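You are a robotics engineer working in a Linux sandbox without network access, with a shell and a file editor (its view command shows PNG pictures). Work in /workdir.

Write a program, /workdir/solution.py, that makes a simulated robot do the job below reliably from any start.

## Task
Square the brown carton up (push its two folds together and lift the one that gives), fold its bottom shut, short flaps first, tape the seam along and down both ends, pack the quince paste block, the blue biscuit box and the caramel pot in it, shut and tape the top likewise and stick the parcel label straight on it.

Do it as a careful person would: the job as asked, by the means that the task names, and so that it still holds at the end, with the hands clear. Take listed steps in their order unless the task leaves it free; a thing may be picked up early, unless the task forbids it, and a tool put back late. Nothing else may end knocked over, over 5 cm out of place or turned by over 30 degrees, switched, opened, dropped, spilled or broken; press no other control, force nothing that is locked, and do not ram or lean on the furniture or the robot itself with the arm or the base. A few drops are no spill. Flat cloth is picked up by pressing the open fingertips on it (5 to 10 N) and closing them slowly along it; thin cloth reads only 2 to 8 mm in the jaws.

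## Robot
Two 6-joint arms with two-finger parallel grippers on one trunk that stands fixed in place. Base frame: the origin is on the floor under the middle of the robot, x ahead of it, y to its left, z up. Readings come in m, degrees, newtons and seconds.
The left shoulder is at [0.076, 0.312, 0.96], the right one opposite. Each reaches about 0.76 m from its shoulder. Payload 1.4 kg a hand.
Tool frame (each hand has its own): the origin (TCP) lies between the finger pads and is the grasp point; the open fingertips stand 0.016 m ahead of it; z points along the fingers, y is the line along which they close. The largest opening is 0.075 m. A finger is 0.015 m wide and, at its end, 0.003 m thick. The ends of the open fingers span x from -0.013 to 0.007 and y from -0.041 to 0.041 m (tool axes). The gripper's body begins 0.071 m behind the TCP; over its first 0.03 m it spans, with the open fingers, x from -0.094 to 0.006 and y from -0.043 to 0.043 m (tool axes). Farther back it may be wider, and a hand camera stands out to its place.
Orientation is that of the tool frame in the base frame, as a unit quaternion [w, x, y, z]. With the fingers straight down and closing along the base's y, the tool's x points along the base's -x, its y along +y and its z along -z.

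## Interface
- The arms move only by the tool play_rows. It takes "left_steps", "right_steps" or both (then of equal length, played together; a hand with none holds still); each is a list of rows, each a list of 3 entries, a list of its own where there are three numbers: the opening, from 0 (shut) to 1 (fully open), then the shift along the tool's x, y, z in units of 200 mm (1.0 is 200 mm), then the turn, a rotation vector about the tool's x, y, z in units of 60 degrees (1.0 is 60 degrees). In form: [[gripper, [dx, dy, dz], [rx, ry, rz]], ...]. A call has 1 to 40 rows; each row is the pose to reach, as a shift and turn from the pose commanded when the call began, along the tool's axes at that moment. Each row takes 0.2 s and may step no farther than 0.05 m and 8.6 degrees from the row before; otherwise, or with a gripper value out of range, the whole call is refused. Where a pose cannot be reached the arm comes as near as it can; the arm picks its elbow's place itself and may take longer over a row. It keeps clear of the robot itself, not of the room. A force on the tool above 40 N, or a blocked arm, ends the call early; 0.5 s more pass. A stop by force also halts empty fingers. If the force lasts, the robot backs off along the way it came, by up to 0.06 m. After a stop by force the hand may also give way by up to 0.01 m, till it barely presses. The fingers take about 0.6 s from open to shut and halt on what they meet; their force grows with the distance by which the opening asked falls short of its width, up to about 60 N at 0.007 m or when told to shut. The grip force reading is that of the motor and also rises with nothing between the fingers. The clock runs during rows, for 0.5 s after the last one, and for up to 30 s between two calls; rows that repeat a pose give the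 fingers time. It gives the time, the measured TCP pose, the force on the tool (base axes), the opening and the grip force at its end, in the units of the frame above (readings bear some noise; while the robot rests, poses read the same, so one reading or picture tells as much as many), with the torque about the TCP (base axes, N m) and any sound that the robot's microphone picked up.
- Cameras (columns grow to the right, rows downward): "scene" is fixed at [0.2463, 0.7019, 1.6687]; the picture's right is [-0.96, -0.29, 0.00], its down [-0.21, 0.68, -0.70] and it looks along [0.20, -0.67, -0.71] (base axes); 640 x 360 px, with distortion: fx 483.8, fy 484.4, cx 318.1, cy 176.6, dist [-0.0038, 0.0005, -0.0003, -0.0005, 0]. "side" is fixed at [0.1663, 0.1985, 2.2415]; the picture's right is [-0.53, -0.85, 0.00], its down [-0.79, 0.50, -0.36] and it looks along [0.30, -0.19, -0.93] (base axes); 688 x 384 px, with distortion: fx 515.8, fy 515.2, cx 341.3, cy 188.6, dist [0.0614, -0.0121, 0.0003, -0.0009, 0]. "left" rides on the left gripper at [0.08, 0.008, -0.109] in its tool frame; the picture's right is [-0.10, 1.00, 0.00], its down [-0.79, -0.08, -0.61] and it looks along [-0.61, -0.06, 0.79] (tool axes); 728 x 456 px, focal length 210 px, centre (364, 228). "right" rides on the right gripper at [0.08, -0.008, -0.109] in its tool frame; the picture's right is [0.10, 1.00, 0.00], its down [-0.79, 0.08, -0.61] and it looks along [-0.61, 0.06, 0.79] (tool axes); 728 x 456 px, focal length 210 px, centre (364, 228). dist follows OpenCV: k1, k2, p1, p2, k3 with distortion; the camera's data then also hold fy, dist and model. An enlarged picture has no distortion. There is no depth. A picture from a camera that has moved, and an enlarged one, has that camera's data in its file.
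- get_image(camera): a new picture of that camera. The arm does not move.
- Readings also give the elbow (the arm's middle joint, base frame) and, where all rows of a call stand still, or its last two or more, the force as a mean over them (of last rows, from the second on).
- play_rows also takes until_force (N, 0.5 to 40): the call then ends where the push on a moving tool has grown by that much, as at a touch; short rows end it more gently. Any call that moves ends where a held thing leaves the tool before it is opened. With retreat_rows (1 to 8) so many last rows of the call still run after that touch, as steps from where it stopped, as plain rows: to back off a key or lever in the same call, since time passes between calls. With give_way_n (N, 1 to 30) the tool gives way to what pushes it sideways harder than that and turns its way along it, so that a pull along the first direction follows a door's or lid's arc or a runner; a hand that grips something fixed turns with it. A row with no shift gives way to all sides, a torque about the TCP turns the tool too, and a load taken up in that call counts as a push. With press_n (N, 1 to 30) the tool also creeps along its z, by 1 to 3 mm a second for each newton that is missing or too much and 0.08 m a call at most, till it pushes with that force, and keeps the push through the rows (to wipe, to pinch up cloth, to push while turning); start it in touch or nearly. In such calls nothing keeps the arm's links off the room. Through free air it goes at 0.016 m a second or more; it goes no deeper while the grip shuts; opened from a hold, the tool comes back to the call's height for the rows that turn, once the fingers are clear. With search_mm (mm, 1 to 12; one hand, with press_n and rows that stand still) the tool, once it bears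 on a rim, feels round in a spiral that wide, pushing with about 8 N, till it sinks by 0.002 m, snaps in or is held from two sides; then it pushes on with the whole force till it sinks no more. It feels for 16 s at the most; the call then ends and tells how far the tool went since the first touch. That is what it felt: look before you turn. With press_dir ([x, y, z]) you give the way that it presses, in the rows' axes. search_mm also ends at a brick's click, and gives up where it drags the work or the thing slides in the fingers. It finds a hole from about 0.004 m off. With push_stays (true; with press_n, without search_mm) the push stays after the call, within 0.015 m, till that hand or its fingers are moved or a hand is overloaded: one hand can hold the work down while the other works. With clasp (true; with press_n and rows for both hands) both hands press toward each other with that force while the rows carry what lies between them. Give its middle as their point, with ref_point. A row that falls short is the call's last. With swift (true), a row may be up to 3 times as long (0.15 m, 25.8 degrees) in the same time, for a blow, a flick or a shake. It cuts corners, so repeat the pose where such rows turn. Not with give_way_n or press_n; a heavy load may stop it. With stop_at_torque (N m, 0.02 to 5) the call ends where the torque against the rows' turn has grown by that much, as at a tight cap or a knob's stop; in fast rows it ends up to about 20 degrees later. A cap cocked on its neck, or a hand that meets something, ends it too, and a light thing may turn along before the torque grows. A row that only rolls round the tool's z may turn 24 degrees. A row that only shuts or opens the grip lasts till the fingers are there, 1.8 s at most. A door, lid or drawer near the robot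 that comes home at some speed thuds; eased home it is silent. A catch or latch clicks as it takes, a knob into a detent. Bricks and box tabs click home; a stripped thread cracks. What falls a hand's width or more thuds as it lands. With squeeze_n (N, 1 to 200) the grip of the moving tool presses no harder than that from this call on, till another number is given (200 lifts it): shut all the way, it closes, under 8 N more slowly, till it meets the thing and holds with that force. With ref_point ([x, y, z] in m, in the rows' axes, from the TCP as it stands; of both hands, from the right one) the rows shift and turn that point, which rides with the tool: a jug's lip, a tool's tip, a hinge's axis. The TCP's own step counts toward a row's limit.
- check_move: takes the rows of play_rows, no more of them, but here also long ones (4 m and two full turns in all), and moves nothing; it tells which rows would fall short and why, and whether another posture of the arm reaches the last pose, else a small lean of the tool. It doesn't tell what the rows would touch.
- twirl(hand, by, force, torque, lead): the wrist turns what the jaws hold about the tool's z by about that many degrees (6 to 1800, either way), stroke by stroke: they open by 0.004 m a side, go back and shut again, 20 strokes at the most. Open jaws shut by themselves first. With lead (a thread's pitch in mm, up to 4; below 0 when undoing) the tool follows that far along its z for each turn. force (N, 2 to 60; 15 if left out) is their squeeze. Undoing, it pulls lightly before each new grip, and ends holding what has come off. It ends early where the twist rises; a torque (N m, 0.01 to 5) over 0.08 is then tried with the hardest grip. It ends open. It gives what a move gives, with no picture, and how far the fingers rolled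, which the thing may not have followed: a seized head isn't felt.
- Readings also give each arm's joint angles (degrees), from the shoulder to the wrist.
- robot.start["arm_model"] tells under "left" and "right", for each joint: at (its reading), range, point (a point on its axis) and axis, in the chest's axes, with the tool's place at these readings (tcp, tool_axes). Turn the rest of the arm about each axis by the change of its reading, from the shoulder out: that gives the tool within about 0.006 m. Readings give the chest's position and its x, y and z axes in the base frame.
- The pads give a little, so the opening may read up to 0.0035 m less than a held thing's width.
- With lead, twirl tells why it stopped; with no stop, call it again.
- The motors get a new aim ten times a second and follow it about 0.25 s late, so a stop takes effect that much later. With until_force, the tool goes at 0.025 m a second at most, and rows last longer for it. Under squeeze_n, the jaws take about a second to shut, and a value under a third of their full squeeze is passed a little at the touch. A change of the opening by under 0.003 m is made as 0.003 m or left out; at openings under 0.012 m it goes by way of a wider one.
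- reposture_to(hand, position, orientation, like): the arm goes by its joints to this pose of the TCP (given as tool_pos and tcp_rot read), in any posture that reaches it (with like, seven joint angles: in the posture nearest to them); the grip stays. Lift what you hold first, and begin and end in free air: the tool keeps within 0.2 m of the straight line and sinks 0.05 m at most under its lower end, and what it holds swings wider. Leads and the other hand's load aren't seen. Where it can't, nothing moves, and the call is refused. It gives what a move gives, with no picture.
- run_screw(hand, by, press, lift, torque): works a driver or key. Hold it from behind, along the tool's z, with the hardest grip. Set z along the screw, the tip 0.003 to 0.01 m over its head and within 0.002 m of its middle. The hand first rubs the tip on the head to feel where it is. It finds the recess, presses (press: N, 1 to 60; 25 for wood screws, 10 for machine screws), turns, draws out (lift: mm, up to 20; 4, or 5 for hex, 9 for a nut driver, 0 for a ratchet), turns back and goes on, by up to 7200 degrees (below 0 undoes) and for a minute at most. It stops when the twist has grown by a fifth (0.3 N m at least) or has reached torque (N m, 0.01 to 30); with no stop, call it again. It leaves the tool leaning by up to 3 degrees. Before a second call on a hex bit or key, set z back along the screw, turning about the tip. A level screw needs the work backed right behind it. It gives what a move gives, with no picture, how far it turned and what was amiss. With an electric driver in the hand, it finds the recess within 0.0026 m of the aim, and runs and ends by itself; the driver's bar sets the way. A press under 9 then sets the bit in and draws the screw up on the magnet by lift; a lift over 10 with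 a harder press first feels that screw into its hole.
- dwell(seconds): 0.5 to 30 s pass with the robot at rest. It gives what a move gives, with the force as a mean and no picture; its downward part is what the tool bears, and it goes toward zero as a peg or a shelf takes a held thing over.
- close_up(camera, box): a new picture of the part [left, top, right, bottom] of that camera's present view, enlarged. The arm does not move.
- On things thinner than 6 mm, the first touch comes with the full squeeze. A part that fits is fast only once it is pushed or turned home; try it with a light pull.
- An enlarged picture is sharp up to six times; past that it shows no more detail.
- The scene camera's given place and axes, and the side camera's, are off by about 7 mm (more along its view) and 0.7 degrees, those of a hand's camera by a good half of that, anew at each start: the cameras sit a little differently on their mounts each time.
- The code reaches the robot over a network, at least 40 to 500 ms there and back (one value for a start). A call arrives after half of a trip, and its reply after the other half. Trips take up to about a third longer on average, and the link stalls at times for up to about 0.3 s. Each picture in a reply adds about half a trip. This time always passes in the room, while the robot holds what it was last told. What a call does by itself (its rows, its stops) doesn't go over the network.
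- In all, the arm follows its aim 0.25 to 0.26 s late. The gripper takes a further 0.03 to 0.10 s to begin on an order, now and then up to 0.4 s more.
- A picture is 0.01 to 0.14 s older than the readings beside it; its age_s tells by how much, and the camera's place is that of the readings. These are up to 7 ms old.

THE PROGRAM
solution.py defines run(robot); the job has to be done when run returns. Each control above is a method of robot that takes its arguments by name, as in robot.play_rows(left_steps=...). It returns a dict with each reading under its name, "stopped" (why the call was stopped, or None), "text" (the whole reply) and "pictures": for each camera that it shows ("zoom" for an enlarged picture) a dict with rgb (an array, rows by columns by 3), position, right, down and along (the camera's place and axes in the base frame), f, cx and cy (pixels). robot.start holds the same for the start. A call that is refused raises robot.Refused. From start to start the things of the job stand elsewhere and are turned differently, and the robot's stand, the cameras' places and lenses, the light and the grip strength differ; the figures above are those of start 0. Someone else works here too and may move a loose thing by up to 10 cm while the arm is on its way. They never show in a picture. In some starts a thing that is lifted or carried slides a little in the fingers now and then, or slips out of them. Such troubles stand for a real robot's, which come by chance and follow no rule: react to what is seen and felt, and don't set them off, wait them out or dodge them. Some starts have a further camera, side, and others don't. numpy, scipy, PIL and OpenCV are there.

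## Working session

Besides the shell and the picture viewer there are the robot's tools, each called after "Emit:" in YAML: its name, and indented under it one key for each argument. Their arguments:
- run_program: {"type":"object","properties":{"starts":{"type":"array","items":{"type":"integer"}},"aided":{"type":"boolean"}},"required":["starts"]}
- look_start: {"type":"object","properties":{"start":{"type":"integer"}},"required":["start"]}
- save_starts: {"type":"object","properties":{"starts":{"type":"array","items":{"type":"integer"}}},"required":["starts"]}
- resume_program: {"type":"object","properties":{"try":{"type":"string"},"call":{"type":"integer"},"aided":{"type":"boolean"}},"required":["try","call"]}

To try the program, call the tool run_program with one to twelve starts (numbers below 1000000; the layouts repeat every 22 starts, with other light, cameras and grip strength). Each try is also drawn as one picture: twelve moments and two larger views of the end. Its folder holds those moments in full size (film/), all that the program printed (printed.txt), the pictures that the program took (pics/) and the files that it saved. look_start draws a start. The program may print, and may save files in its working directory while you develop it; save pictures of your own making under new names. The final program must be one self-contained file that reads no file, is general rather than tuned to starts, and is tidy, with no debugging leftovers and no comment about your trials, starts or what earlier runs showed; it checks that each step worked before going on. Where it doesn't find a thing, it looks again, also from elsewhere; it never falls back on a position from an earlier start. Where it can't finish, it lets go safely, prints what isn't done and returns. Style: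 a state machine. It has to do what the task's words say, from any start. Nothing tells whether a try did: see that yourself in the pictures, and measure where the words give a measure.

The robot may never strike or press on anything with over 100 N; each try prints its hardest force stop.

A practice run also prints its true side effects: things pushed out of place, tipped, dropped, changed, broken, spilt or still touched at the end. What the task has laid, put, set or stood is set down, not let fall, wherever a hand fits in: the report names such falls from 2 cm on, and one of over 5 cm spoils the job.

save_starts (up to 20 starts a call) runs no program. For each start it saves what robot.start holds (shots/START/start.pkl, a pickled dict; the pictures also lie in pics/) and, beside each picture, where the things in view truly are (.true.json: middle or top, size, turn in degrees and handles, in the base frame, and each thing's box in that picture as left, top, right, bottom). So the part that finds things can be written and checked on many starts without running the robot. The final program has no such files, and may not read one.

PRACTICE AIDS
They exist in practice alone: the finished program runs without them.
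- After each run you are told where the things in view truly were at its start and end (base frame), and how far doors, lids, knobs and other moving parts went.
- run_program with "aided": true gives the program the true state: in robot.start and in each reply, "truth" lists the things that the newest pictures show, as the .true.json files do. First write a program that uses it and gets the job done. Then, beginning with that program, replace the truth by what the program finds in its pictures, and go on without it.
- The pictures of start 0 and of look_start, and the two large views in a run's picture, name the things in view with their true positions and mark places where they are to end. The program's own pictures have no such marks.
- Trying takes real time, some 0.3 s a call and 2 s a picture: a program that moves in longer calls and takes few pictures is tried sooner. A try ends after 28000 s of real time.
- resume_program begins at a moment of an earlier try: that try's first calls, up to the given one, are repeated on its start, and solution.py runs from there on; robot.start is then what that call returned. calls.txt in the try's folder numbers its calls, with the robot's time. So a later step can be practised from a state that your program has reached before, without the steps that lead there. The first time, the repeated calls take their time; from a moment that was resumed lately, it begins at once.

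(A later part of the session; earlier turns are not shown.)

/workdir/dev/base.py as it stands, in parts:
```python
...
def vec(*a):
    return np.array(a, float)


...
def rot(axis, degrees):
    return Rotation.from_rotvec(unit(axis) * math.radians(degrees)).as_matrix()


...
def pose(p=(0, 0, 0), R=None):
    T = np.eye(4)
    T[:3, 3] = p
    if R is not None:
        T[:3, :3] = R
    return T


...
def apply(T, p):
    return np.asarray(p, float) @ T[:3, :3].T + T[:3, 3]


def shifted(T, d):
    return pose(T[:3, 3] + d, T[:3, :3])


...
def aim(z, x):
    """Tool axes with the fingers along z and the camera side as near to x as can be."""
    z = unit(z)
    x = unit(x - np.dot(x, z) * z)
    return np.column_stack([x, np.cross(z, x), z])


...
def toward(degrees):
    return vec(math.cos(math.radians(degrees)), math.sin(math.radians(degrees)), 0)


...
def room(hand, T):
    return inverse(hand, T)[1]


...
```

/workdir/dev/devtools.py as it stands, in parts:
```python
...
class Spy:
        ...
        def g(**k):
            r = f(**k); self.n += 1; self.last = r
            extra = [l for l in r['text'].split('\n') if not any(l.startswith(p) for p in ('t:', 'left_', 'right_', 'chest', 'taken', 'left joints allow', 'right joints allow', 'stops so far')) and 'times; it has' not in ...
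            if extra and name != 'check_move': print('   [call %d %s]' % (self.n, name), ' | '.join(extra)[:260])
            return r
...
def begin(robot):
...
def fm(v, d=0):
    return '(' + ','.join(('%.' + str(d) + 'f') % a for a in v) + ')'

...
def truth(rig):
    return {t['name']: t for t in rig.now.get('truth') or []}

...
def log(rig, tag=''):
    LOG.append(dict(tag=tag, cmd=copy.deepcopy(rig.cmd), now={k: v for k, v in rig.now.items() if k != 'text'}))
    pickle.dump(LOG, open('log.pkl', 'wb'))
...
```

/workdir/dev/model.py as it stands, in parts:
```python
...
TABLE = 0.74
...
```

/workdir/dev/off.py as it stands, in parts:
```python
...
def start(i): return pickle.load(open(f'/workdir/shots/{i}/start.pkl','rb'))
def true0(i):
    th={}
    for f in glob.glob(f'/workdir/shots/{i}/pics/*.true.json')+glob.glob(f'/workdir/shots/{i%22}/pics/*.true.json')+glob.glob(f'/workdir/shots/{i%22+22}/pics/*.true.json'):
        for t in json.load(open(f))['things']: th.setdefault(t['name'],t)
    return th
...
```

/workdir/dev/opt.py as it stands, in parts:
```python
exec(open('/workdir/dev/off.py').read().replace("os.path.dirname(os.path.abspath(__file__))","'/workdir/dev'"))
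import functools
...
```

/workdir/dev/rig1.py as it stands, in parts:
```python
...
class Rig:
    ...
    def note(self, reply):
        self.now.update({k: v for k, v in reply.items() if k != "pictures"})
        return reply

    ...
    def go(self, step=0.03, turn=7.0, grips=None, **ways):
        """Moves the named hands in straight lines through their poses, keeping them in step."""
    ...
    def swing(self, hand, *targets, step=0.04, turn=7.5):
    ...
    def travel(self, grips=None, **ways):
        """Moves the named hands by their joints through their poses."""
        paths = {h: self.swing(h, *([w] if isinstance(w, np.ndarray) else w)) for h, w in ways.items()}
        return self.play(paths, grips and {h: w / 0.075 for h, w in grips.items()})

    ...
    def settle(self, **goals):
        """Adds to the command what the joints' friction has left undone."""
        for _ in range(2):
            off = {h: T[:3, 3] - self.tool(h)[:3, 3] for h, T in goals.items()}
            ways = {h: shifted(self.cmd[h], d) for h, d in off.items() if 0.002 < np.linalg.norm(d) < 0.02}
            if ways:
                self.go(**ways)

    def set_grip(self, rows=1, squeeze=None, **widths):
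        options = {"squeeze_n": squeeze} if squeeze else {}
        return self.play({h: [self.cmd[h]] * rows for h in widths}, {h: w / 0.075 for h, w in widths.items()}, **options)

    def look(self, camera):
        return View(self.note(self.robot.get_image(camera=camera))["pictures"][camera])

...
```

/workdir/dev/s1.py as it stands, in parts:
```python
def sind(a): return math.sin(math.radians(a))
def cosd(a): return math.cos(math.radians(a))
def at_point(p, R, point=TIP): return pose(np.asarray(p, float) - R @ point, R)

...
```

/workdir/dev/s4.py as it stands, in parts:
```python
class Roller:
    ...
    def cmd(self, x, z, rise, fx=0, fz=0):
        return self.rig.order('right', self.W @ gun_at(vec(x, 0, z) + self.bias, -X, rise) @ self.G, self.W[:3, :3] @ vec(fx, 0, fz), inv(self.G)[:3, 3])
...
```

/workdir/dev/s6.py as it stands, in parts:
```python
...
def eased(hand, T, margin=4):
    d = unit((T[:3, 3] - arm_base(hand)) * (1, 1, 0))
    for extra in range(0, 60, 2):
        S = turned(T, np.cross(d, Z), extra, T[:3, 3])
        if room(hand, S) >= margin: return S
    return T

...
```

```bash
cd /workdir/dev; cat s6.py s7.py s8.py devtools.py mk.py e34.py off.py
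```

```text
def flare(rig, W, top=78):
    def at(h, a, off=0.0, force=0.0):
        s = side_of(h)
        R = lean_axes(-s * np.interp(a, (0, top), (12, 20)), -20, 90 + 16 * s)
        p, n = on_flap(s * X, LONG, -a, 0.052, -0.008 - off)
        push = on_flap(s * X, LONG, -a + 12 * sind(2 * a), 0)[1]
        return rig.order(h, W @ at_point(p, R), force * W[:3, :3] @ push)
    A = {h: at(h, 0, 0.02) for h in HANDS}
    print('room', [[round(room(h, at(h, a))) for a in (0, 40, top)] for h in HANDS])
    rig.travel(grips={h: 0 for h in HANDS}, **{h: shifted(T, 0.06 * Z) for h, T in A.items()})
    rig.go(step=0.015, **A); rig.settle(**A)
    rig.go(step=0.008, **{h: [at(h, a, 0, np.interp(a, (0, 15, 80), (2, 4, 5))) for a in np.linspace(0, top, 7)] for h in HANDS}); rig.look('side'); show_truth(rig, 'flared')
    rig.go(step=0.012, **{h: [at(h, top - 15), at(h, 35), shifted(at(h, 30), 0.07 * Z)] for h in HANDS}); rig.look('side'); show_truth(rig, 'free')

def thing(rig, name):
    t = truth(rig).get(name)
    return t and 'c%s yaw%.0f tilt%.0f' % (fm(1000 * vec(*t['centre'])), t['yaw'], t['tilt'])

def eased(hand, T, margin=4):
    d = unit((T[:3, 3] - arm_base(hand)) * (1, 1, 0))
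    for extra in range(0, 60, 2):
        S = turned(T, np.cross(d, Z), extra, T[:3, 3])
        if room(hand, S) >= margin: return S
    return T

def pack(rig, W, name, u, tilt, rise, squeeze):
    t = truth(rig)[name]; height = t['size'][2]
    G = at_point((0, 0, height - 0.024), rot(Y, -tilt) @ aim(-Z, X))
    yaws = range(0, 360, 10) if 'pot' in name else (t['yaw'], t['yaw'] + 180)
    picks = [(pose((*t['centre'][:2], TABLE), rot(Z, a)) @ G, a) for a in yaws]
    P = max(picks, key=lambda b: min(room('left', b[0]), room('left', shifted(b[0], 0.05 * Z))))[0]
    E = W @ pose((u, 0, -HIGH + 0.006 + rise)) @ G
    def up(T, dz, du=0): return eased('left', shifted(T, dz * Z - du * u * W[:3, 0]))
    print(name, 'room', [round(room('left', T)) for T in (P, E)])
    rig.travel(left=[up(P, 0.17)], grips={'left': 0.075}); rig.go(left=up(P, 0.04)); rig.settle(left=up(P, 0.04))
    rig.go(step=0.015, left=shifted(P, rig.cmd['left'][:3, 3] - up(P, 0.04)[:3, 3])); rig.set_grip(left=0, rows=2, squeeze=squeeze); status(rig, 'grip F%.1f' % rig.now['left_gripper_force'], ['left'])
    assert not rig.go(left=[up(P, 0.05), up(P, 0.2)], carrying=True); status(rig, 'up', ['left'])
    over = up(E, 0.185 - rise, 0.5)
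    rig.travel(left=over); rig.settle(left=over); save(rig.look('left'), name[:3] + '_over'); status(rig, 'over', ['left'])
    rig.go(step=0.015, left=[up(E, 0.12 - rise, 0.4), up(E, 0.075 - rise, 0.3), up(E, 0.02)]); rig.settle(left=up(E, 0.02))
    rig.go(step=0.008, left=shifted(rig.cmd['left'], -0.022 * Z)); status(rig, 'down', ['left']); rig.look('side'); print(thing(rig, name)); save(rig.look('scene'), name[:3] + '_in')
    rig.set_grip(left=0.072, rows=2)
    rig.go(step=0.02, left=[up(E, 0.05, 0.2), up(E, 0.12 - rise, 0.4), over]); rig.look('left'); print(thing(rig, name)); rig.look('side'); show_truth(rig)

def tape(rig, S):
    C, sq, fl = true_carton(rig); W = rim_frame(C, X)
    rig.travel(left=pose((0.35, 0.1, 1.05), aim(-Z + 0.5 * X, -X)), right=pose((0.4, -0.42, 1.03), aim(-Z + 0.5 * X, -X)))
    G = gun_grip(28, 0.2); P = S @ G
    rig.travel(right=[shifted(P @ pose(-0.08 * Z), 0.08 * Z), P @ pose(-0.06 * Z)], grips={'right': 0.055})
    rig.go(step=0.015, right=P); rig.settle(right=P)
    rig.set_grip(right=0, rows=2, squeeze=200)
    rig.load['right'] = (4.5 * Z, apply(inv(G), (-0.115, 0.05, 0)))
    rig.go(step=0.02, right=[rig.order('right', shifted(P, dz * Z)) for dz in (0.03, 0.2)], carrying=True)
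    rig.travel(right=shifted(gun_cmd(rig, W, G, 0.12, 0.02, 50), -0.15 * W[:3, 1]))
    corner = vec(0.006, 0, 0.016)
    R = aim(cosd(50) * toward(-3) - sind(50) * Z, -Z)
    def at(z, force=0): return rig.order('left', W @ at_point((-0.055, 0, z), R, corner), -force * Z, corner)
    rig.travel(left=[shifted(at(0.06), 0.04 * Z), at(0.06)], grips={'left': 0.066}); rig.settle(left=at(0.06))
    for part in (((0.034, 0, 0.06), (0.03, 6, 0.052)), ((0.022, 12, 0.044),), ((0.012, 15, 0.036),), ((0.002, 19, 0.03),)):
        play_steps(rig, [({'left': at(z, f)}, w) for z, f, w in part]); rig.look('side'); print(fm(1000 * apply(inv(W) @ rig.tool('left'), corner)), end=''); show_truth(rig)
    rig.look('side'); show_truth(rig, 'held')
    C, sq, fl = true_carton(rig); W = rim_frame(C, X)
    assert min(fl['front', 'top'], fl['back', 'top']) > 85
    rig.go(step=0.02, right=[gun_cmd(rig, W, G, 0.15, 0.03, 64), gun_cmd(rig, W, G, 0.14, -0.035, 80)])
    rig.look('side'); G = true_grip(rig, G); print(fm(true_grip.x * 1000)); mark(rig, 'down', (W, G))
    r = Roller(rig, W, G)
    def an(x, y, z, hd, pitch, force=0): return rig.order('left', W @ at_point((x, y, z), aim(cosd(pitch) * toward(hd) - sind(pitch) * Z, -Z), corner), -force * Z, corner)
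    r.to(0.13, -0.042, 80, tries=3)
    r.to(0.1205, -0.042, 80, -9); r.to(0.1205, -0.022, 80, -9); r.to(0.1205, -0.006, 80, -8)
    r.to(0.1205, -0.004, 80, -1, step=0.012); r.to(0.122, 0.022, 78, tries=2); r.to(0.102, 0.022, 76, tries=3)
    r.to(0.100, 0.014, 76, 0, -11)
    for x in (0.08, 0.06, 0.045): r.to(x, 0.014, 76, 0, -11)
    rig.go(step=0.015, left=[at(0.002, 2), at(0.03), an(-0.09, 0.08, 0.04, -45, 32)])
    rig.go(step=0.015, left=[an(0.0, 0.06, 0.03, -55, 32), an(0.0, 0.058, 0.002, -55, 32), an(0.0, 0.058, 0.002, -55, 32, 16)], grips={'left': 0})
    for x in (0.02, -0.01, -0.04, -0.07, -0.095): r.to(x, 0.014, np.interp(x, (-0.09, 0.04), (45, 76)), 0, -11)
    r.bias = vec(-0.003, 0.002, -0.006)
    r.to(-0.1, 0.018, 45, step=0.012); r.to(-0.127, 0.016, 45); r.to(-0.125, -0.012, 45, tries=2)
    r.to(-0.1205, -0.012, 45, 2); r.to(-0.1205, -0.012, 45, 3.5); r.to(-0.1205, -0.032, 45, 3.5); r.to(-0.1205, -0.052, 45, 3.5)
    for a in (52, 60): r.to(-0.1205, -0.052, a, 3.5)
    rig.go(step=0.02, right=[r.cmd(-0.15, -0.04, 55), eased('right', r.cmd(-0.14, 0.03, 45))], left=[an(0, 0.058, 0.002, -55, 32), an(0, 0.06, 0.03, -55, 32), an(-0.05, 0.14, 0.05, -55, 32)])
    rig.go(right=eased('right', shifted(r.cmd(-0.0, 0.04, 45), -0.15 * W[:3, 1])))
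    rig.sync('right')
    return_gun(rig, S, G)
    rig.travel(left=pose((0.35, 0.1, 1.05), aim(-Z + 0.5 * X, -X)), right=pose((0.4, -0.42, 1.03), aim(-Z + 0.5 * X, -X)))
    rig.look('side'); show_truth(rig)

def level(T, z):
    return pose((*T[:2, 3], z), rot(Z, heading(T[:3, 0])))

def press_long(rig, h, W, a0, holder=None, x=0.035):
    """Folds a long flap down with the fingers' sloping edge, following its measured angle."""
    s = side_of(h); corner = vec(-0.011, 0, 0.016); R = lean_axes(10, -s * 20, 90 * s)
    def at(F, a, off=0.0): return F @ at_point(on_flap(s * Y, SHORT, a, 0.05, off - 0.002 + 0.021 * sind(max(0, 23 - a)))[0] + x * X, R, corner)
    A = at(W, a0, 0.015)
    rig.travel(grips={h: 0}, **{h: eased(h, shifted(A, 0.05 * Z + 0.02 * s * W[:3, 1]))})
    rig.go(step=0.015, **{h: A}); rig.settle(**{h: A})
    if holder: held = rig.tool(holder); G = inv(held) @ W
    force, last = 6.0, None
    for _ in range(18):
        F = level(rig.tool(holder) @ G, W[2, 3]) if holder else W
        p = apply(inv(F) @ rig.tool(h), corner) - s * (SHORT + CARD) / 2 * Y
        rho = math.hypot(p[1], p[2]); a = math.degrees(math.atan2(-s * p[1], p[2]) + 0.002 / rho); a += 0.3 * max(0, 23 - a)
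        rig.look('side'); print('  a%.0f r%.0f F%.1f' % (a, 1000 * rho, force), fm(1000 * (F[:2, 3] - W[:2, 3])), '%.1f' % wrap(heading(F[:3, 0]) - heading(W[:3, 0])), fm(rig.force(h)), end=' ')
        T, sq, fl = true_carton(rig); print('sq%.1f' % sq, *['%.0f' % fl.get((w, 'top'), -99) for w in WALLS], fm(1000 * T[:3, 3]))
        if last is not None and a - last < 6:
            if a > 84: break
            assert force < 17
            force += 1.5
        last = a = max(a, a0)
        push = -force * F[:3, :3] @ on_flap(s * Y, SHORT, np.clip(a + 3, 15, 90), 0)[1]
        ways = {h: rig.order(h, at(F, min(a + 5, 92)), push, corner)}
        if holder: ways[holder] = rig.order(holder, held, -0.9 * push * (1, 1, 0) - 2 * Z, apply(inv(held), apply(rig.tool(h), corner)))
        rig.go(step=0.012, **ways)
    return [at(F, 75), at(F, 45), eased(h, shifted(at(F, 45), 0.07 * Z))], F

def notch(a, r, lean, w, x=0.03):
    R = rot(X, -lean) @ aim((-1, 0, -1), X); point = vec(0.006, -np.sign(R[1, 1]) * w / 2, 0.016)
    return at_point(on_flap(-Y, SHORT, a, r, -0.002)[0] + x * X, R, point), point

def fold_first(rig, W):
    def long(h, lean, r, force, x=0.06): return rig.order(h, W @ sandwich(h, lean, r, x), -force * Z)
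    def press(a, lean, force, w=0.034): return rig.order('left', W @ notch(a, 0.05, lean, w)[0], -force * Z, notch(a, 0.05, lean, w)[1])
    def show(tag): rig.look('side'); show_truth(rig, tag)
    play_steps(rig, [({h: long(h, *k) for h in HANDS}, w) for *k, w in ((28, -0.006, 5, 0.035), (48, 0, 5, 0.016))]); show('lean')
    rig.go(step=0.008, right=long('right', 52, 0.004, 6), grips={'right': 0}, squeeze_n=25); rig.set_grip(right=0, rows=2); show('pinch'); status(rig, '', ['right'])
    rig.go(step=0.01, left=[long('left', 46, 0.022, 0, 0.065), long('left', 44, 0.04, 0, 0.135)], grips={'left': 0.02}); show('left off')
    A = shifted(press(46, 5, 0), 0.012 * Z)
    rig.go(step=0.02, left=[shifted(long('left', 30, 0.045, 0, 0.135), 0.04 * Z), shifted(A, 0.03 * Z), A], grips={'left': 0.034}); rig.settle(left=A)
    rig.go(step=0.008, left=[press(46, 5, 2), press(50, 5, 7)]); show('notch')
    rig.go(step=0.01, right=[long('right', 50, 0.022, 0, 0.065), long('right', 48, 0.04, 0, 0.135), shifted(long('right', 40, 0.045, 0, 0.14), 0.04 * Z)], grips={'right': 0.02}); show('right off')
    rig.go(step=0.008, left=[press(62, 3, 10), press(76, 0, 11), press(90, -6, 14)]); show('down')
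    rig.note(rig.robot.dwell(seconds=3))
    rig.go(step=0.012, left=[press(85, -4, 0), press(55, 0, 0), shifted(press(45, 0, 0), 0.06 * Z)]); show('free')

def fold_rest(rig, W):
    corner = vec(-0.011, 0, 0.016)
    def at(h, a, off=0.0):
        s = side_of(h); lean = np.interp(a, (20, 90), (20, 45))
        return W @ at_point(on_flap(s * Y, SHORT, a, 0.05, off - 0.002 + 0.021 * sind(max(0, 23 - a)))[0], lean_axes(12, -s * lean, 90 * s), corner)
    def push(h, a, force, side=0):
        return rig.order(h, at(h, a), -W[:3, :3] @ (force * on_flap(side_of(h) * Y, SHORT, np.clip(a, 15, 90), 0)[1] - side * Y), corner)
    A = {'left': at('left', 0, 0.015), 'right': at('right', 50, 0.015)}
    rig.travel(grips={h: 0 for h in HANDS}, **{h: eased(h, shifted(T, 0.05 * Z + 0.02 * side_of(h) * W[:3, 1])) for h, T in A.items()})
    rig.go(step=0.015, **A); rig.settle(**A)
    rig.go(step=0.008, right=[push('right', a, f) for a, f in ((52, 2), (65, 5), (80, 9), (90, 15))]); rig.look('side'); show_truth(rig, 'anchor')
    force, last = 6.0, None
    for _ in range(18):
        p = apply(inv(W) @ rig.tool('left'), corner) - (SHORT + CARD) / 2 * Y
        rho = math.hypot(p[1], p[2]); a = math.degrees(math.atan2(-p[1], p[2]) + 0.002 / rho); a += 0.3 * max(0, 23 - a)
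        rig.look('side'); print('  a%.0f r%.0f F%.1f' % (a, 1000 * rho, force), fm(rig.force('left')), end=' ')
        T, sq, fl = true_carton(rig); print('sq%.1f' % sq, *['%.0f' % fl.get((w, 'top'), -99) for w in WALLS], fm(1000 * T[:3, 3]))
        if last is not None and a - last < 7:
            if a > 84: break
            assert force < 17
            force += 1.5
        last = a = max(a, 0)
        n = on_flap(Y, SHORT, np.clip(a - 3, 10, 90), 0)[1]
        rig.go(step=0.012, left=rig.order('left', at('left', min(a + 5, 92)), -force * W[:3, :3] @ n, corner), right=push('right', 90, 15, 3))
    rig.note(rig.robot.dwell(seconds=5))
    rig.go(step=0.012, **{h: [at(h, 80), at(h, 50), eased(h, shifted(at(h, 45), 0.05 * Z + 0.02 * side_of(h) * W[:3, 1]))] for h in HANDS}); rig.look('side'); show_truth(rig, 'free')

# ---------------------------------------------------------------- DEV ONLY
import pickle, base64, copy, traceback, time
from PIL import Image
np.set_printoptions(precision=4, suppress=True, linewidth=200)


class Spy:
    def __init__(self, robot, n):
        self._r = robot; self.n = n; self.start = robot.start; self.Refused = robot.Refused; self.verbose = False; self.last = None
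    def __getattr__(self, name):
        f = getattr(self._r, name)
        def g(**k):
            r = f(**k); self.n += 1; self.last = r
            extra = [l for l in r['text'].split('\n') if not any(l.startswith(p) for p in ('t:', 'left_', 'right_', 'chest', 'taken', 'left joints allow', 'right joints allow', 'stops so far')) and 'times; it has' not in l]
            if extra and name != 'check_move': print('   [call %d %s]' % (self.n, name), ' | '.join(extra)[:260])
            return r
        return g


SAVED = {}
def mark(rig, name, extra=None):
    SAVED[name] = pickle.dumps(dict(n=rig.robot.n, rig={k: v for k, v in rig.__dict__.items() if k != 'robot'}, extra=extra))
    pickle.dump(SAVED, open('marks.pkl', 'wb'))
    print('MARK', name, 'call', rig.robot.n, 't', rig.now.get('t'))

def begin(robot):
    st = pickle.loads(base64.b64decode(RESUME)) if RESUME else None
    rig = Rig.__new__(Rig)
    spy = Spy(robot, st['n'] if st else 0)
    if st:
        rig.__dict__.update(st['rig']); rig.robot = spy
    else:
        rig.__init__(spy)
    return rig, (st['extra'] if st else None)

def save(view, name):
    Image.fromarray(view.rgb).save(name + '.png'); pickle.dump(dict(T=view.T, f=view.f, c=view.c), open(name + '.pkl', 'wb'))

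def status(rig, tag='', hands=HANDS):
    out = []
    for h in hands:
        T = rig.tool(h); C = rig.cmd[h]
        out.append('%s p%s e%s %.1fd F%s o%.1f' % (h[0].upper(), fm(T[:3, 3] * 1000), fm((T[:3, 3] - C[:3, 3]) * 1000), angle_between(T, C), fm(rig.force(h)), rig.opening(h) * 1000))
    print(tag, ' | '.join(out))

def fm(v, d=0):
    return '(' + ','.join(('%.' + str(d) + 'f') % a for a in v) + ')'

def zoom_at(rig, camera, p, half, name=None):
    if camera in HANDS:
        v = rig.__dict__.setdefault('_hv', {}).get(camera)
        if v is None:
            w = rig.look(camera); v = rig._hv[camera] = (inv(rig.tool(camera)) @ w.T, w.f, w.c, w.rgb.shape)
        T = rig.tool(camera) @ v[0]
    else:
        v = rig.__dict__.setdefault('_hv', {}).get(camera)
        if v is None:
            w = rig.look(camera); v = rig._hv[camera] = (w.T, w.f, w.c, w.rgb.shape)
        T = v[0]
    q = apply(inv(T), p); uv = q[:2] / q[2] * v[1] + v[2]; r = half / q[2] * v[1][0]
    H, W = v[3][:2]
    box = [max(0, uv[0] - r * W / H), max(0, uv[1] - r), min(W, uv[0] + r * W / H), min(H, uv[1] + r)]
    z = rig.zoom(camera, box)
    if name: save(z, name)
    return z

def truth(rig):
    return {t['name']: t for t in rig.now.get('truth') or []}

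def true_carton(th, square=None):
    if not isinstance(th, dict): th = truth(th)
    for n in ('left', 'right', 'back'):
        t = th.get(f'brown carton {n} wall')
        if t: square = t['now'] if n != 'back' else 180 - t['now']
    if square is None: square = 90
    A, B, fl = [], [], {}
    for n, t in th.items():
        w = n.split()
        if n == 'brown carton': A.append(vec(0, 0, -0.07175)); B.append(t['centre'])
        elif n.endswith('wall'):
            m, _, o, _ = wall_frame(w[2], square); A.append(m + o * CARD / 2); B.append(t['centre'])
        elif n.endswith('flap'):
            h, _, d, _, _ = flap_frame(w[2], w[3], t['now'], square); A += [h, h + d * FLAP / 2]; B += [t['pivot'], t['centre']]; fl[w[2], w[3]] = t['now']
    A, B = np.array(A), np.array(B)
    if len(A) < 3: return None, square, fl
    R = Rotation.align_vectors(B - B.mean(0), A - A.mean(0))[0].as_matrix()
    T = pose(B.mean(0) - R @ A.mean(0), R)
    true_carton.res = np.abs(apply(T, A) - B).max()
    return T, square, fl

def show_truth(rig, tag=''):
    T, sq, fl = true_carton(rig)
    if T is None: print(tag, 'T: ?'); return
    print(tag, 'T: sq%.1f' % sq, ' '.join('%s%s=%.0f' % (k[0][0], k[1][0], v) for k, v in sorted(fl.items()) if abs(v) > 0.9), 'p' + fm(T[:3, 3] * 1000), 'x' + fm(T[:3, 0], 2), 'y' + fm(T[:3, 1], 2))

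def view_pose(hand, target, direction, dist, floor=0.80):
    best = None
    for roll in range(0, 360, 10):
        for off in (0, 10, 20, 28):
            for sw in (-30, -15, 0, 15, 30):
                d = rot(X, sw) @ rot(Y, -off) @ Z
                d0 = unit(direction)
                A = aim(d0, rot(d0, roll) @ unit(np.cross(d0, vec(0.3, 0.5, 0.2))))
                R = A @ aim(d, X).T
                T = pose(vec(*target) - d0 * dist - R @ vec(0.08, 0, -0.109), R)
                low = min(apply(T, p)[2] for p in [(0, .045, .016), (0, -.045, .016), (-.094, .045, -.07), (-.094, -.045, -.07), (0.1, 0, -0.11)])
                s = min(room(hand, T), 15) - abs(sw) * 0.1 - max(0, floor - low) * 2000
                if best is None or s > best[0]: best = (s, T)
    return best

LOG = []
def log(rig, tag=''):
    LOG.append(dict(tag=tag, cmd=copy.deepcopy(rig.cmd), now={k: v for k, v in rig.now.items() if k != 'text'}))
    pickle.dump(LOG, open('log.pkl', 'wb'))
def tip(p, R): return pose(vec(*p) - R @ vec(0.003, 0, 0.016), R)
def wall(rig):
    th=truth(rig)
    for n in ('left','right'):
        if f'brown carton {n} wall' in th: return th[f'brown carton {n} wall']['now']
    return 180-th['brown carton back wall']['now']
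def true_gun(rig):
    t=truth(rig).get('red tape gun')
    if not t: return None
    return t
def show_gun(rig,G,tag=''):
    t=true_gun(rig)
    if not t: print(tag,'gun ?'); return
    S=inv(rig.tool('right')@inv(G))
    print(tag,'gun c',fm(1000*(apply(S,t['centre'])-GUN_MIDDLE)),'h',fm(1000*(apply(S,t['handles'][0])-GUN_MIDDLE-vec(-0.0934,-0.017,0))),'tilt',t['tilt'])
def true_grip(rig, G):
    """tool pose in the true gun frame, from truth (keeps the reading's twist about the handle line)"""
    t = true_gun(rig); T = rig.tool('right'); S0 = T @ inv(G)
    def res(x):
        S = S0 @ pose(x[:3], Rotation.from_rotvec(x[3:]).as_matrix())
        return np.r_[apply(S, GUN_MIDDLE) - t['centre'], apply(S, GUN_MIDDLE + vec(-0.0934, -0.017, 0)) - t['handles'][0],
                     0.001 * (math.degrees(math.acos(S[2, 2])) - t['tilt']), 0.001 * wrap(heading(S[:3, 0]) - t['yaw']) * math.hypot(S[0, 0], S[1, 0]), 0.02 * x[3]]
    x = least_squares(res, np.zeros(6)).x
    true_grip.x = x
    return inv(S0 @ pose(x[:3], Rotation.from_rotvec(x[3:]).as_matrix())) @ T
import sys, pickle, base64, glob, os
exp=sys.argv[1]; res=''
if len(sys.argv)>2:
    run=glob.glob(f'/workdir/runs/{int(sys.argv[2]):03d}_*')[0]
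    m=pickle.load(open(run+'/marks.pkl','rb'))[sys.argv[3]]
    res=base64.b64encode(m).decode()
    import re
    class U(pickle.Unpickler):
        def find_class(s,mod,name):
            try: return super().find_class(mod,name)
            except Exception: return type(name,(),{})
    import io
    print('try',os.path.basename(run),'call',U(io.BytesIO(m)).load()['n'])
os.chdir('/workdir/dev')
src=open(exp).read()
parts=['base.py','cam.py','model.py','rig0.py']
if src.startswith('#parts'): parts=src.split('\n')[0].split()[1:]
s=''.join(open(p).read() for p in parts)+open('devtools.py').read()+f'\nRESUME={res!r}\n'+src
compile(s,'solution.py','exec')
open('/workdir/solution.py','w').write(s)
#parts base.py cam.py model.py gunm.py rig1.py s1.py s2.py s3.py s4.py s5.py s6.py s7.py s8.py
def run(robot):
    rig,_=begin(robot)
    S=pose((0.521,-0.448,0.769),rot(Z,7))@pose(-GUN_MIDDLE)
    tape(rig,S); mark(rig,'taped')
    C=true_carton(rig)[0]; W=level(rim_frame(C,X),0.843)
    zoom_at(rig,'scene',W[:3,3],0.12,'top')
    p=vec(0.64,0.11,0.81)
    for n,d in (('la',(1,-0.3,-0.25)),('lb',(0.3,-1,-0.3)),('lc',(0.5,0,-1))):
        b=view_pose('left',p,vec(*d),0.2,0.8); print(b[0]); rig.travel(left=[shifted(b[1],0.05*Z),b[1]]); zoom_at(rig,'left',p,0.08,n)
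import os,pickle,json,glob
_d=os.path.dirname(os.path.abspath(__file__))
for p in ['base.py','cam.py','model.py','devtools.py']: exec(open(_d+'/'+p).read())
from PIL import Image
np.set_printoptions(precision=4,suppress=True,linewidth=200)
def start(i): return pickle.load(open(f'/workdir/shots/{i}/start.pkl','rb'))
def true0(i):
    th={}
    for f in glob.glob(f'/workdir/shots/{i}/pics/*.true.json')+glob.glob(f'/workdir/shots/{i%22}/pics/*.true.json')+glob.glob(f'/workdir/shots/{i%22+22}/pics/*.true.json'):
        for t in json.load(open(f))['things']: th.setdefault(t['name'],t)
    return th
def rundir(n): return glob.glob(f'/workdir/runs/{int(n):03d}_*')[0]
def loadv(n,name):
    b=rundir(n)+'/'+name
    v=View.__new__(View); v.__dict__.update(pickle.load(open(b+'.pkl','rb'))); v.rgb=np.array(Image.open(b+'.png').convert('RGB')); return v
def loadp(path):
    d=json.load(open(path.replace('.png','.json'))); d['rgb']=np.array(Image.open(path).convert('RGB')); return View(d)
def ortho(v,origin,ex,ey,xr,yr,res,grid=0.02):
    """image columns along ex, rows along -ey"""
    xs=np.arange(xr[0],xr[1],res); ys=np.arange(yr[1],yr[0],-res)
    P=np.asarray(origin)+xs[None,:,None]*ex+ys[:,None,None]*ey
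    uv=v.project(P).astype('f4'); im=cv2.remap(v.rgb,uv[...,0],uv[...,1],cv2.INTER_LINEAR)
    im=np.clip((im/255.)**0.7*255*1.15,0,255).astype('u1')
    if grid:
        for g in np.arange(math.ceil(xr[0]/grid),xr[1]/grid):
            c=int(round((g*grid-xr[0])/res))
            if c<im.shape[1]: im[::5,c]=(255,255,0); cv2.putText(im,'%d'%round(g*grid*1000),(c+1,10),0,0.35,(255,255,255),1)
        for g in np.arange(math.ceil(yr[0]/grid),yr[1]/grid):
            r=int(round((yr[1]-g*grid)/res))
            if r<im.shape[0]: im[r,::5]=(255,255,0); cv2.putText(im,'%d'%round(g*grid*1000),(1,r-1),0,0.35,(255,255,255),1)
    return im
def put(ims,cols=2,out='/tmp/m.png'):
    h=max(i.shape[0] for i in ims); w=max(i.shape[1] for i in ims)
    W=np.zeros((h*((len(ims)+cols-1)//cols),w*cols,3),'u1')
    for j,i in enumerate(ims): W[(j//cols)*h:(j//cols)*h+i.shape[0],(j%cols)*w:(j%cols)*w+i.shape[1]]=i if i.ndim==3 else i[...,None]
    Image.fromarray(W).save(out)
```

```bash
cd /workdir; ls runs/051_start13 runs/051_start13/pics | head -60; cat runs/051_start13/printed.txt | cut -c1-260; tail -20 runs/051_start13/calls.txt | cut -c1-200
```

```text
runs/051_start13:
calls.txt
film
film.png
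pics
printed.txt
solution.py

runs/051_start13/pics:
397_side.json
397_side.png
408_side.json
408_side.png
410_side.json
410_side.png
412_side.json
412_side.png
414_side.json
414_side.png
415_side.json
415_side.png
   [call 336 play_rows] stopped in row 7 (right hand): the held thing left the tool; the commanded pose is now the measured one
(-63,2,14) T: sq92.4 bb=90 bt=54 ft=52 lb=90 lt=89 rt=89 p(441,-129,792) x(-0.00,0.00,1.00) y(-1.00,0.04,-0.00)
(-66,-1,4) T: sq92.4 bt=69 ft=52 lb=90 lt=89 rt=89 p(441,-128,792) x(-0.00,-0.00,1.00) y(-1.00,0.05,-0.00)
(-66,0,5) T: sq92.4 bt=67 ft=52 lb=90 lt=89 rt=89 p(441,-128,792) x(-0.00,-0.00,1.00) y(-1.00,0.05,-0.00)
(-68,-2,4) T: sq92.4 bt=69 ft=52 lb=90 lt=89 rt=89 p(441,-131,795) x(-0.00,-0.04,1.00) y(-1.00,0.04,-0.00)
held T: sq92.4 bt=69 ft=52 lb=90 lt=89 rt=89 p(441,-131,795) x(-0.00,-0.04,1.00) y(-1.00,0.04,-0.00)
Traceback (most recent call last):
  File "solution.py", line 1010, in run
    tape(rig,S); mark(rig,'taped')
    ~~~~^^^^^^^
  File "solution.py", line 766, in tape
    assert min(fl['front', 'top'], fl['back', 'top']) > 85
           ^^^^^^^^^^^^^^^^^^^^^^^^^^^^^^^^^^^^^^^^^^^^^^^
AssertionError
329 574.3 s play_rows
330 574.4 s get_image
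331 577.8 s play_rows
332 579.9 s play_rows
333 581.6 s play_rows
334 582.5 s play_rows
335 583.9 s play_rows
336 585.9 s play_rows
337 589.5 s play_rows
338 592.0 s play_rows
339 592.9 s play_rows
340 595.4 s play_rows
341 595.5 s get_image
342 597.7 s play_rows
343 597.9 s get_image
344 600.0 s play_rows
345 600.1 s get_image
346 601.9 s play_rows
347 602.1 s get_image
348 602.4 s get_image
```

```bash
cd /workdir
cat > /tmp/a.py <<'E'
exec(open('/workdir/dev/off.py').read().replace("os.path.dirname(os.path.abspath(__file__))","'/workdir/dev'"))
for i in range(22):
    th=true0(i); b=[t for n,t in th.items() if 'biscuit' in n][0]; g=th.get('red tape gun'); s=start(i)
    print(i,fm(1000*vec(*b['centre'])),b['yaw'],g and (fm(1000*vec(*g['centre'])),g['yaw']),list(s['pictures']))
print(b); print(g); print([n for n in th])
E
python3 /tmp/a.py
```

```text
0 (497,120,761) -5.0 None ['scene', 'right', 'left', 'side']
1 (396,164,761) 11.0 None ['scene', 'right', 'left', 'side']
2 (526,34,761) -80.0 None ['scene', 'right', 'left', 'side']
3 (495,-10,761) 64.0 None ['scene', 'right', 'left', 'side']
4 (528,59,761) 1.0 None ['scene', 'right', 'left', 'side']
5 (452,155,761) -137.0 None ['scene', 'right', 'left', 'side']
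6 (517,248,761) 111.0 None ['scene', 'right', 'left', 'side']
7 (568,183,761) -59.0 None ['scene', 'right', 'left', 'side']
8 (496,56,761) -56.0 None ['scene', 'right', 'left', 'side']
9 (532,201,761) -177.0 None ['scene', 'right', 'left', 'side']
10 (495,232,761) -64.0 None ['scene', 'right', 'left', 'side']
11 (517,211,761) 54.0 ('(531,-537,769)', 26.0) ['scene', 'right', 'left', 'side']
12 (512,-82,761) -44.0 None ['scene', 'right', 'left', 'side']
13 (610,275,761) -114.0 None ['scene', 'right', 'left', 'side']
14 (396,177,761) 178.0 None ['scene', 'right', 'left', 'side']
15 (498,11,761) -131.0 None ['scene', 'right', 'left', 'side']
16 (610,52,761) -167.0 None ['scene', 'right', 'left', 'side']
17 (675,213,761) -93.0 None ['scene', 'right', 'left', 'side']
18 (501,-59,761) -91.0 None ['scene', 'right', 'left', 'side']
19 (320,164,761) 138.0 None ['scene', 'right', 'left', 'side']
20 (494,97,761) 32.0 None ['scene', 'right', 'left', 'side']
21 (535,156,761) 152.0 None ['scene', 'right', 'left', 'side']
{'name': 'blue biscuit box', 'centre': [0.535, 0.156, 0.761], 'size': [0.11, 0.05, 0.042], 'yaw': 152.0, 'tilt': 0, 'foot_top_z': [0.74, 0.782], 'box': [253, 188, 278, 235]}
None
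['brown carton', 'quince paste block', 'brown carton inside', 'blue biscuit box', 'caramel pot', 'parcel label', 'brown carton left bottom flap', 'brown carton front bottom flap', 'brown carton left wall', 'brown carton back bottom flap', 'brown carton right bottom flap', 'brown carton back wall', 'brown carton left top flap', 'brown carton right wall', 'brown carton front top flap', 'brown carton back top flap']
```

```bash
cd /workdir/dev; cat > e35.py <<'E'
#parts base.py cam.py model.py gunm.py rig1.py s1.py s2.py s3.py s4.py s5.py s6.py s7.py s8.py
def run(robot):
    rig,_=begin(robot)
    rig.travel(right=pose((0.3,-0.45,1.0),aim(-Z+0.3*X,-X)))
    rig.look('side'); t=truth(rig)['blue biscuit box']
    G=at_point((0,0,0.02),aim(-Z,X))
    P=max([pose((*t['centre'][:2],TABLE),rot(Z,a))@G for a in (t['yaw'],t['yaw']+180)],key=lambda T:min(room('left',T),room('left',shifted(T,0.05*Z))))
    rig.travel(left=eased('left',shifted(P,0.15*Z)),grips={'left':0.075}); rig.go(left=shifted(P,0.04*Z)); rig.settle(left=shifted(P,0.04*Z))
    rig.look('left'); log(rig,'over')
    rig.go(step=0.015,left=P); rig.settle(left=P); rig.look('left'); log(rig,'at')
    rig.set_grip(left=0,rows=2,squeeze=20); rig.look('left'); log(rig,'grip')
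    rig.go(left=eased('left',shifted(P,0.2*Z)))
    rng=np.random.default_rng(1); n=0; T0=rig.cmd['left']
    while n<45:
        d=toward(rng.uniform(-80,30)); pitch=rng.uniform(0,95)
        z=cosd(pitch)*d-sind(pitch)*Z
        R=rot(z,rng.uniform(-105,105))@aim(z,-sind(pitch)*d-cosd(pitch)*Z)
        T=pose((rng.uniform(0.33,0.62),rng.uniform(-0.15,0.35),rng.uniform(0.92,1.05)),R)
        if room('left',T)<6: continue
        path=rig.swing('left',T)
        if len(path)>24 or min(apply(Q,p)[2] for Q in path for p in ((0,0,0.06),(0.1,0,-0.11),(-0.09,0,-0.07)))<0.86: continue
        n+=1
        rig.travel(left=T); rig.look('left'); log(rig,'p')
        if n%5==0:
            rig.go(left=shifted(T,0.02*Z)); rig.go(left=T); rig.look('left'); log(rig,'down')
            rig.go(left=shifted(T,0.02*Y)); rig.go(left=T); rig.look('left'); log(rig,'side')
E
python3 mk.py e35.py
```

```text
(no output)
```

Emit:
run_program:
  starts: [0,20]
  aided: true

```text
start 0: the program ran to its end; ended at 191 s after 156 calls; force stops 0; side effects: none; picture: runs/052_start0/film.png
truly, at the start (base frame, m): brown carton middle [0.511, -0.118, 0.742], turned -80.0 degrees; quince paste block middle [0.629, 0.25, 0.758], turned 25.0 degrees; brown carton inside top [0.467, -0.125, 0.813], turned -80.0 degrees; blue biscuit box middle [0.497, 0.12, 0.761], turned -5.0 degrees; caramel pot middle [0.458, 0.241, 0.764], turned 73.0 degrees; parcel label middle [0.722, 0.029, 0.815], turned -103.0 degrees; brown carton left bottom flap middle [0.424, -0.097, 0.748], turned to 0.0 degrees (shut 90.0, open 0.0); brown carton front bottom flap middle [0.426, -0.132, 0.742], turned to 0.0 degrees (shut 90.0, open 0.0); brown carton left wall middle [0.505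, -0.083, 0.748], turned to 2.0 degrees (shut 90.0, open 0.0); brown carton back bottom flap middle [0.449, -0.27, 0.751], turned to 0.0 degrees (shut 90.0, open 0.0); brown carton back wall middle [0.534, -0.256, 0.751], turned to 178.0 degrees (shut 90.0, open 0.0); brown carton left top flap middle [0.586, -0.069, 0.748], turned to 0.0 degrees (shut 90.0, open 0.0); brown carton front top flap middle [0.596, -0.103, 0.742], turned to 0.0 degrees (shut 90.0, open 0.0); brown carton back top flap middle [0.62, -0.241, 0.751], turned to 0.0 degrees (shut 90.0, open 0.0)
truly, at the end (base frame, m): brown carton middle [0.511, -0.118, 0.742], turned -80.0 degrees; quince paste block middle [0.629, 0.25, 0.758], turned 25.0 degrees; brown carton inside top [0.467, -0.125, 0.813], turned -80.0 degrees; blue biscuit box middle [0.407, 0.122, 0.761], turned -5.0 degrees; caramel pot middle [0.458, 0.241, 0.764], turned 73.0 degrees; parcel label middle [0.722, 0.029, 0.815], turned -103.0 degrees; brown carton left bottom flap middle [0.424, -0.097, 0.748], turned to 0.0 degrees (shut 90.0, open 0.0); brown carton right bottom flap middle [0.459, -0.304, 0.744], turned to -0.0 degrees (shut 90.0, open 0.0); brown carton back bottom flap middle [0.449, -0.27, 0.751], turned to 0.0 degrees (shut 90.0, open 0.0); brown carton left wall middle [0.505, -0.083, 0.748], turned to 2.0 degrees (shut 90.0, open 0.0); brown carton front bottom flap middle [0.426, -0.132, 0.742], turned to 0.0 degrees (shut 90.0, open 0.0); brown carton left top flap middle [0.586, -0.069, 0.748], turned to 0.0 degrees (shut 90.0, open 0.0); brown carton back wall middle [0.534, -0.256, 0.751], turned to 178.0 degrees (shut 90.0, open 0.0); brown carton front top flap middle [0.596, -0.103, 0.742],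 turned to 0.0 degrees (shut 90.0, open 0.0); red tape gun middle [0.622, -0.501, 0.769], turned 10.0 degrees; label feeder middle [0.747, 0.023, 0.777], turned -103.0 degrees
truly, parts that move: brown carton left bottom flap turns from 90 (shut) to 0 (open) degrees: 0 at the start, 0 to 0 on the way, 0 at the end; brown carton front bottom flap turns from 90 (shut) to 0 (open) degrees: 0 at the start, 0 to 0 on the way, 0 at the end; brown carton left wall turns from 90 (shut) to 0 (open) degrees: 2 at the start, 2 to 2 on the way, 2 at the end; brown carton back bottom flap turns from 90 (shut) to 0 (open) degrees: 0 at the start, 0 to 0 on the way, 0 at the end; brown carton back wall turns from 90 (shut) to 0 (open) degrees: 178 at the start, 178 to 178 on the way, 178 at the end; brown carton left top flap turns from 90 (shut) to 0 (open) degrees: 0 at the start, 0 to 0 on the way, 0 at the end; brown carton front top flap turns from 90 (shut) to 0 (open) degrees: 0 at the start, 0 to 0 on the way, 0 at the end; brown carton back top flap turns from 90 (shut) to 0 (open) degrees: 0 at the start, 0 to 0 on the way, 0 at the end

start 20: the program ran to its end; ended at 179 s after 156 calls; force stops 0; side effects: gal biscuits is still touched; picture: runs/052_start20/film.png
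truly, at the start (base frame, m): quince paste block middle [0.351, 0.084, 0.758], turned -114.0 degrees; brown carton inside top [0.448, -0.139, 0.813], turned -85.0 degrees; blue biscuit box middle [0.494, 0.097, 0.761], turned 32.0 degrees; caramel pot middle [0.385, 0.242, 0.764], turned -4.0 degrees; parcel label middle [0.63, 0.049, 0.815], turned -114.0 degrees; brown carton front bottom flap middle [0.407, -0.143, 0.742], turned to 0.0 degrees (shut 90.0, open 0.0); brown carton left bottom flap middle [0.407, -0.108, 0.748], turned to 0.0 degrees (shut 90.0, open 0.0); brown carton back bottom flap middle [0.42, -0.282, 0.751], turned to 0.0 degrees (shut 90.0, open 0.0); brown carton left wall middle [0.489, -0.1, 0.748], turned to 2.0 degrees (shut 90.0, open 0.0); brown carton right bottom flap middle [0.427, -0.317, 0.744], turned to -0.0 degrees (shut 90.0, open 0.0); brown carton back wall middle [0.506, -0.274, 0.751], turned to 178.0 degrees (shut 90.0, open 0.0); brown carton right wall middle [0.509, -0.309, 0.744], turned to 2.0 degrees (shut 90.0, open 0.0); brown carton left top flap middle [0.571, -0.092, 0.748], turned to 0.0 degrees (shut 90.0, open 0.0); brown carton front top flap middle [0.579, -0.127, 0.742], turned to 0.0 degrees (shut 90.0, open 0.0); brown carton back top flap middle [0.592, -0.266, 0.751], turned to 0.0 degrees (shut 90.0, open 0.0); brown carton right top flap middle [0.591, -0.302, 0.744], turned to -0.0 degrees (shut 90.0, open 0.0)
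truly, at the end (base frame, m): quince paste block middle [0.351, 0.084, 0.758], turned -114.0 degrees; brown carton inside top [0.448, -0.139, 0.813], turned -85.0 degrees; blue biscuit box middle [0.394, 0.157, 0.9], turned -133.0 degrees; caramel pot middle [0.385, 0.242, 0.764], turned -4.0 degrees; parcel label middle [0.63, 0.049, 0.815], turned -114.0 degrees; red tape gun middle [0.451, -0.509, 0.769], turned 4.0 degrees; brown carton right bottom flap middle [0.427, -0.317, 0.744], turned to -0.0 degrees (shut 90.0, open 0.0); brown carton left bottom flap middle [0.407, -0.108, 0.748], turned to 0.0 degrees (shut 90.0, open 0.0); brown carton back bottom flap middle [0.42, -0.282, 0.751], turned to 0.0 degrees (shut 90.0, open 0.0); brown carton left wall middle [0.489, -0.1, 0.748], turned to 2.0 degrees (shut 90.0, open 0.0); label feeder middle [0.654, 0.038, 0.777], turned -114.0 degrees; brown carton front bottom flap middle [0.407, -0.143, 0.742], turned to 0.0 degrees (shut 90.0, open 0.0); brown carton right wall middle [0.509, -0.309, 0.744], turned to 2.0 degrees (shut 90.0, open 0.0); brown carton left top flap middle [0.571, -0.092, 0.748], turned to 0.0 degrees (shut 90.0, open 0.0); brown carton back wall middle [0.506, -0.274, 0.751], turned to 178.0 degrees (shut 90.0, open 0.0); brown carton front top flap middle [0.579, -0.127, 0.742], turned to 0.0 degrees (shut 90.0, open 0.0)
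truly, parts that move: brown carton front bottom flap turns from 90 (shut) to 0 (open) degrees: 0 at the start, 0 to 0 on the way, 0 at the end; brown carton left bottom flap turns from 90 (shut) to 0 (open) degrees: 0 at the start, 0 to 0 on the way, 0 at the end; brown carton back bottom flap turns from 90 (shut) to 0 (open) degrees: 0 at the start, 0 to 0 on the way, 0 at the end; brown carton left wall turns from 90 (shut) to 0 (open) degrees: 2 at the start, 2 to 2 on the way, 2 at the end; brown carton right bottom flap turns from 90 (shut) to 0 (open) degrees: -0 at the start, -0 to -0 on the way, -0 at the end; brown carton back wall turns from 90 (shut) to 0 (open) degrees: 178 at the start, 178 to 178 on the way, 178 at the end; brown carton right wall turns from 90 (shut) to 0 (open) degrees: 2 at the start, 2 to 2 on the way, 2 at the end; brown carton left top flap turns from 90 (shut) to 0 (open) degrees: 0 at the start, 0 to 0 on the way, 0 at the end
```

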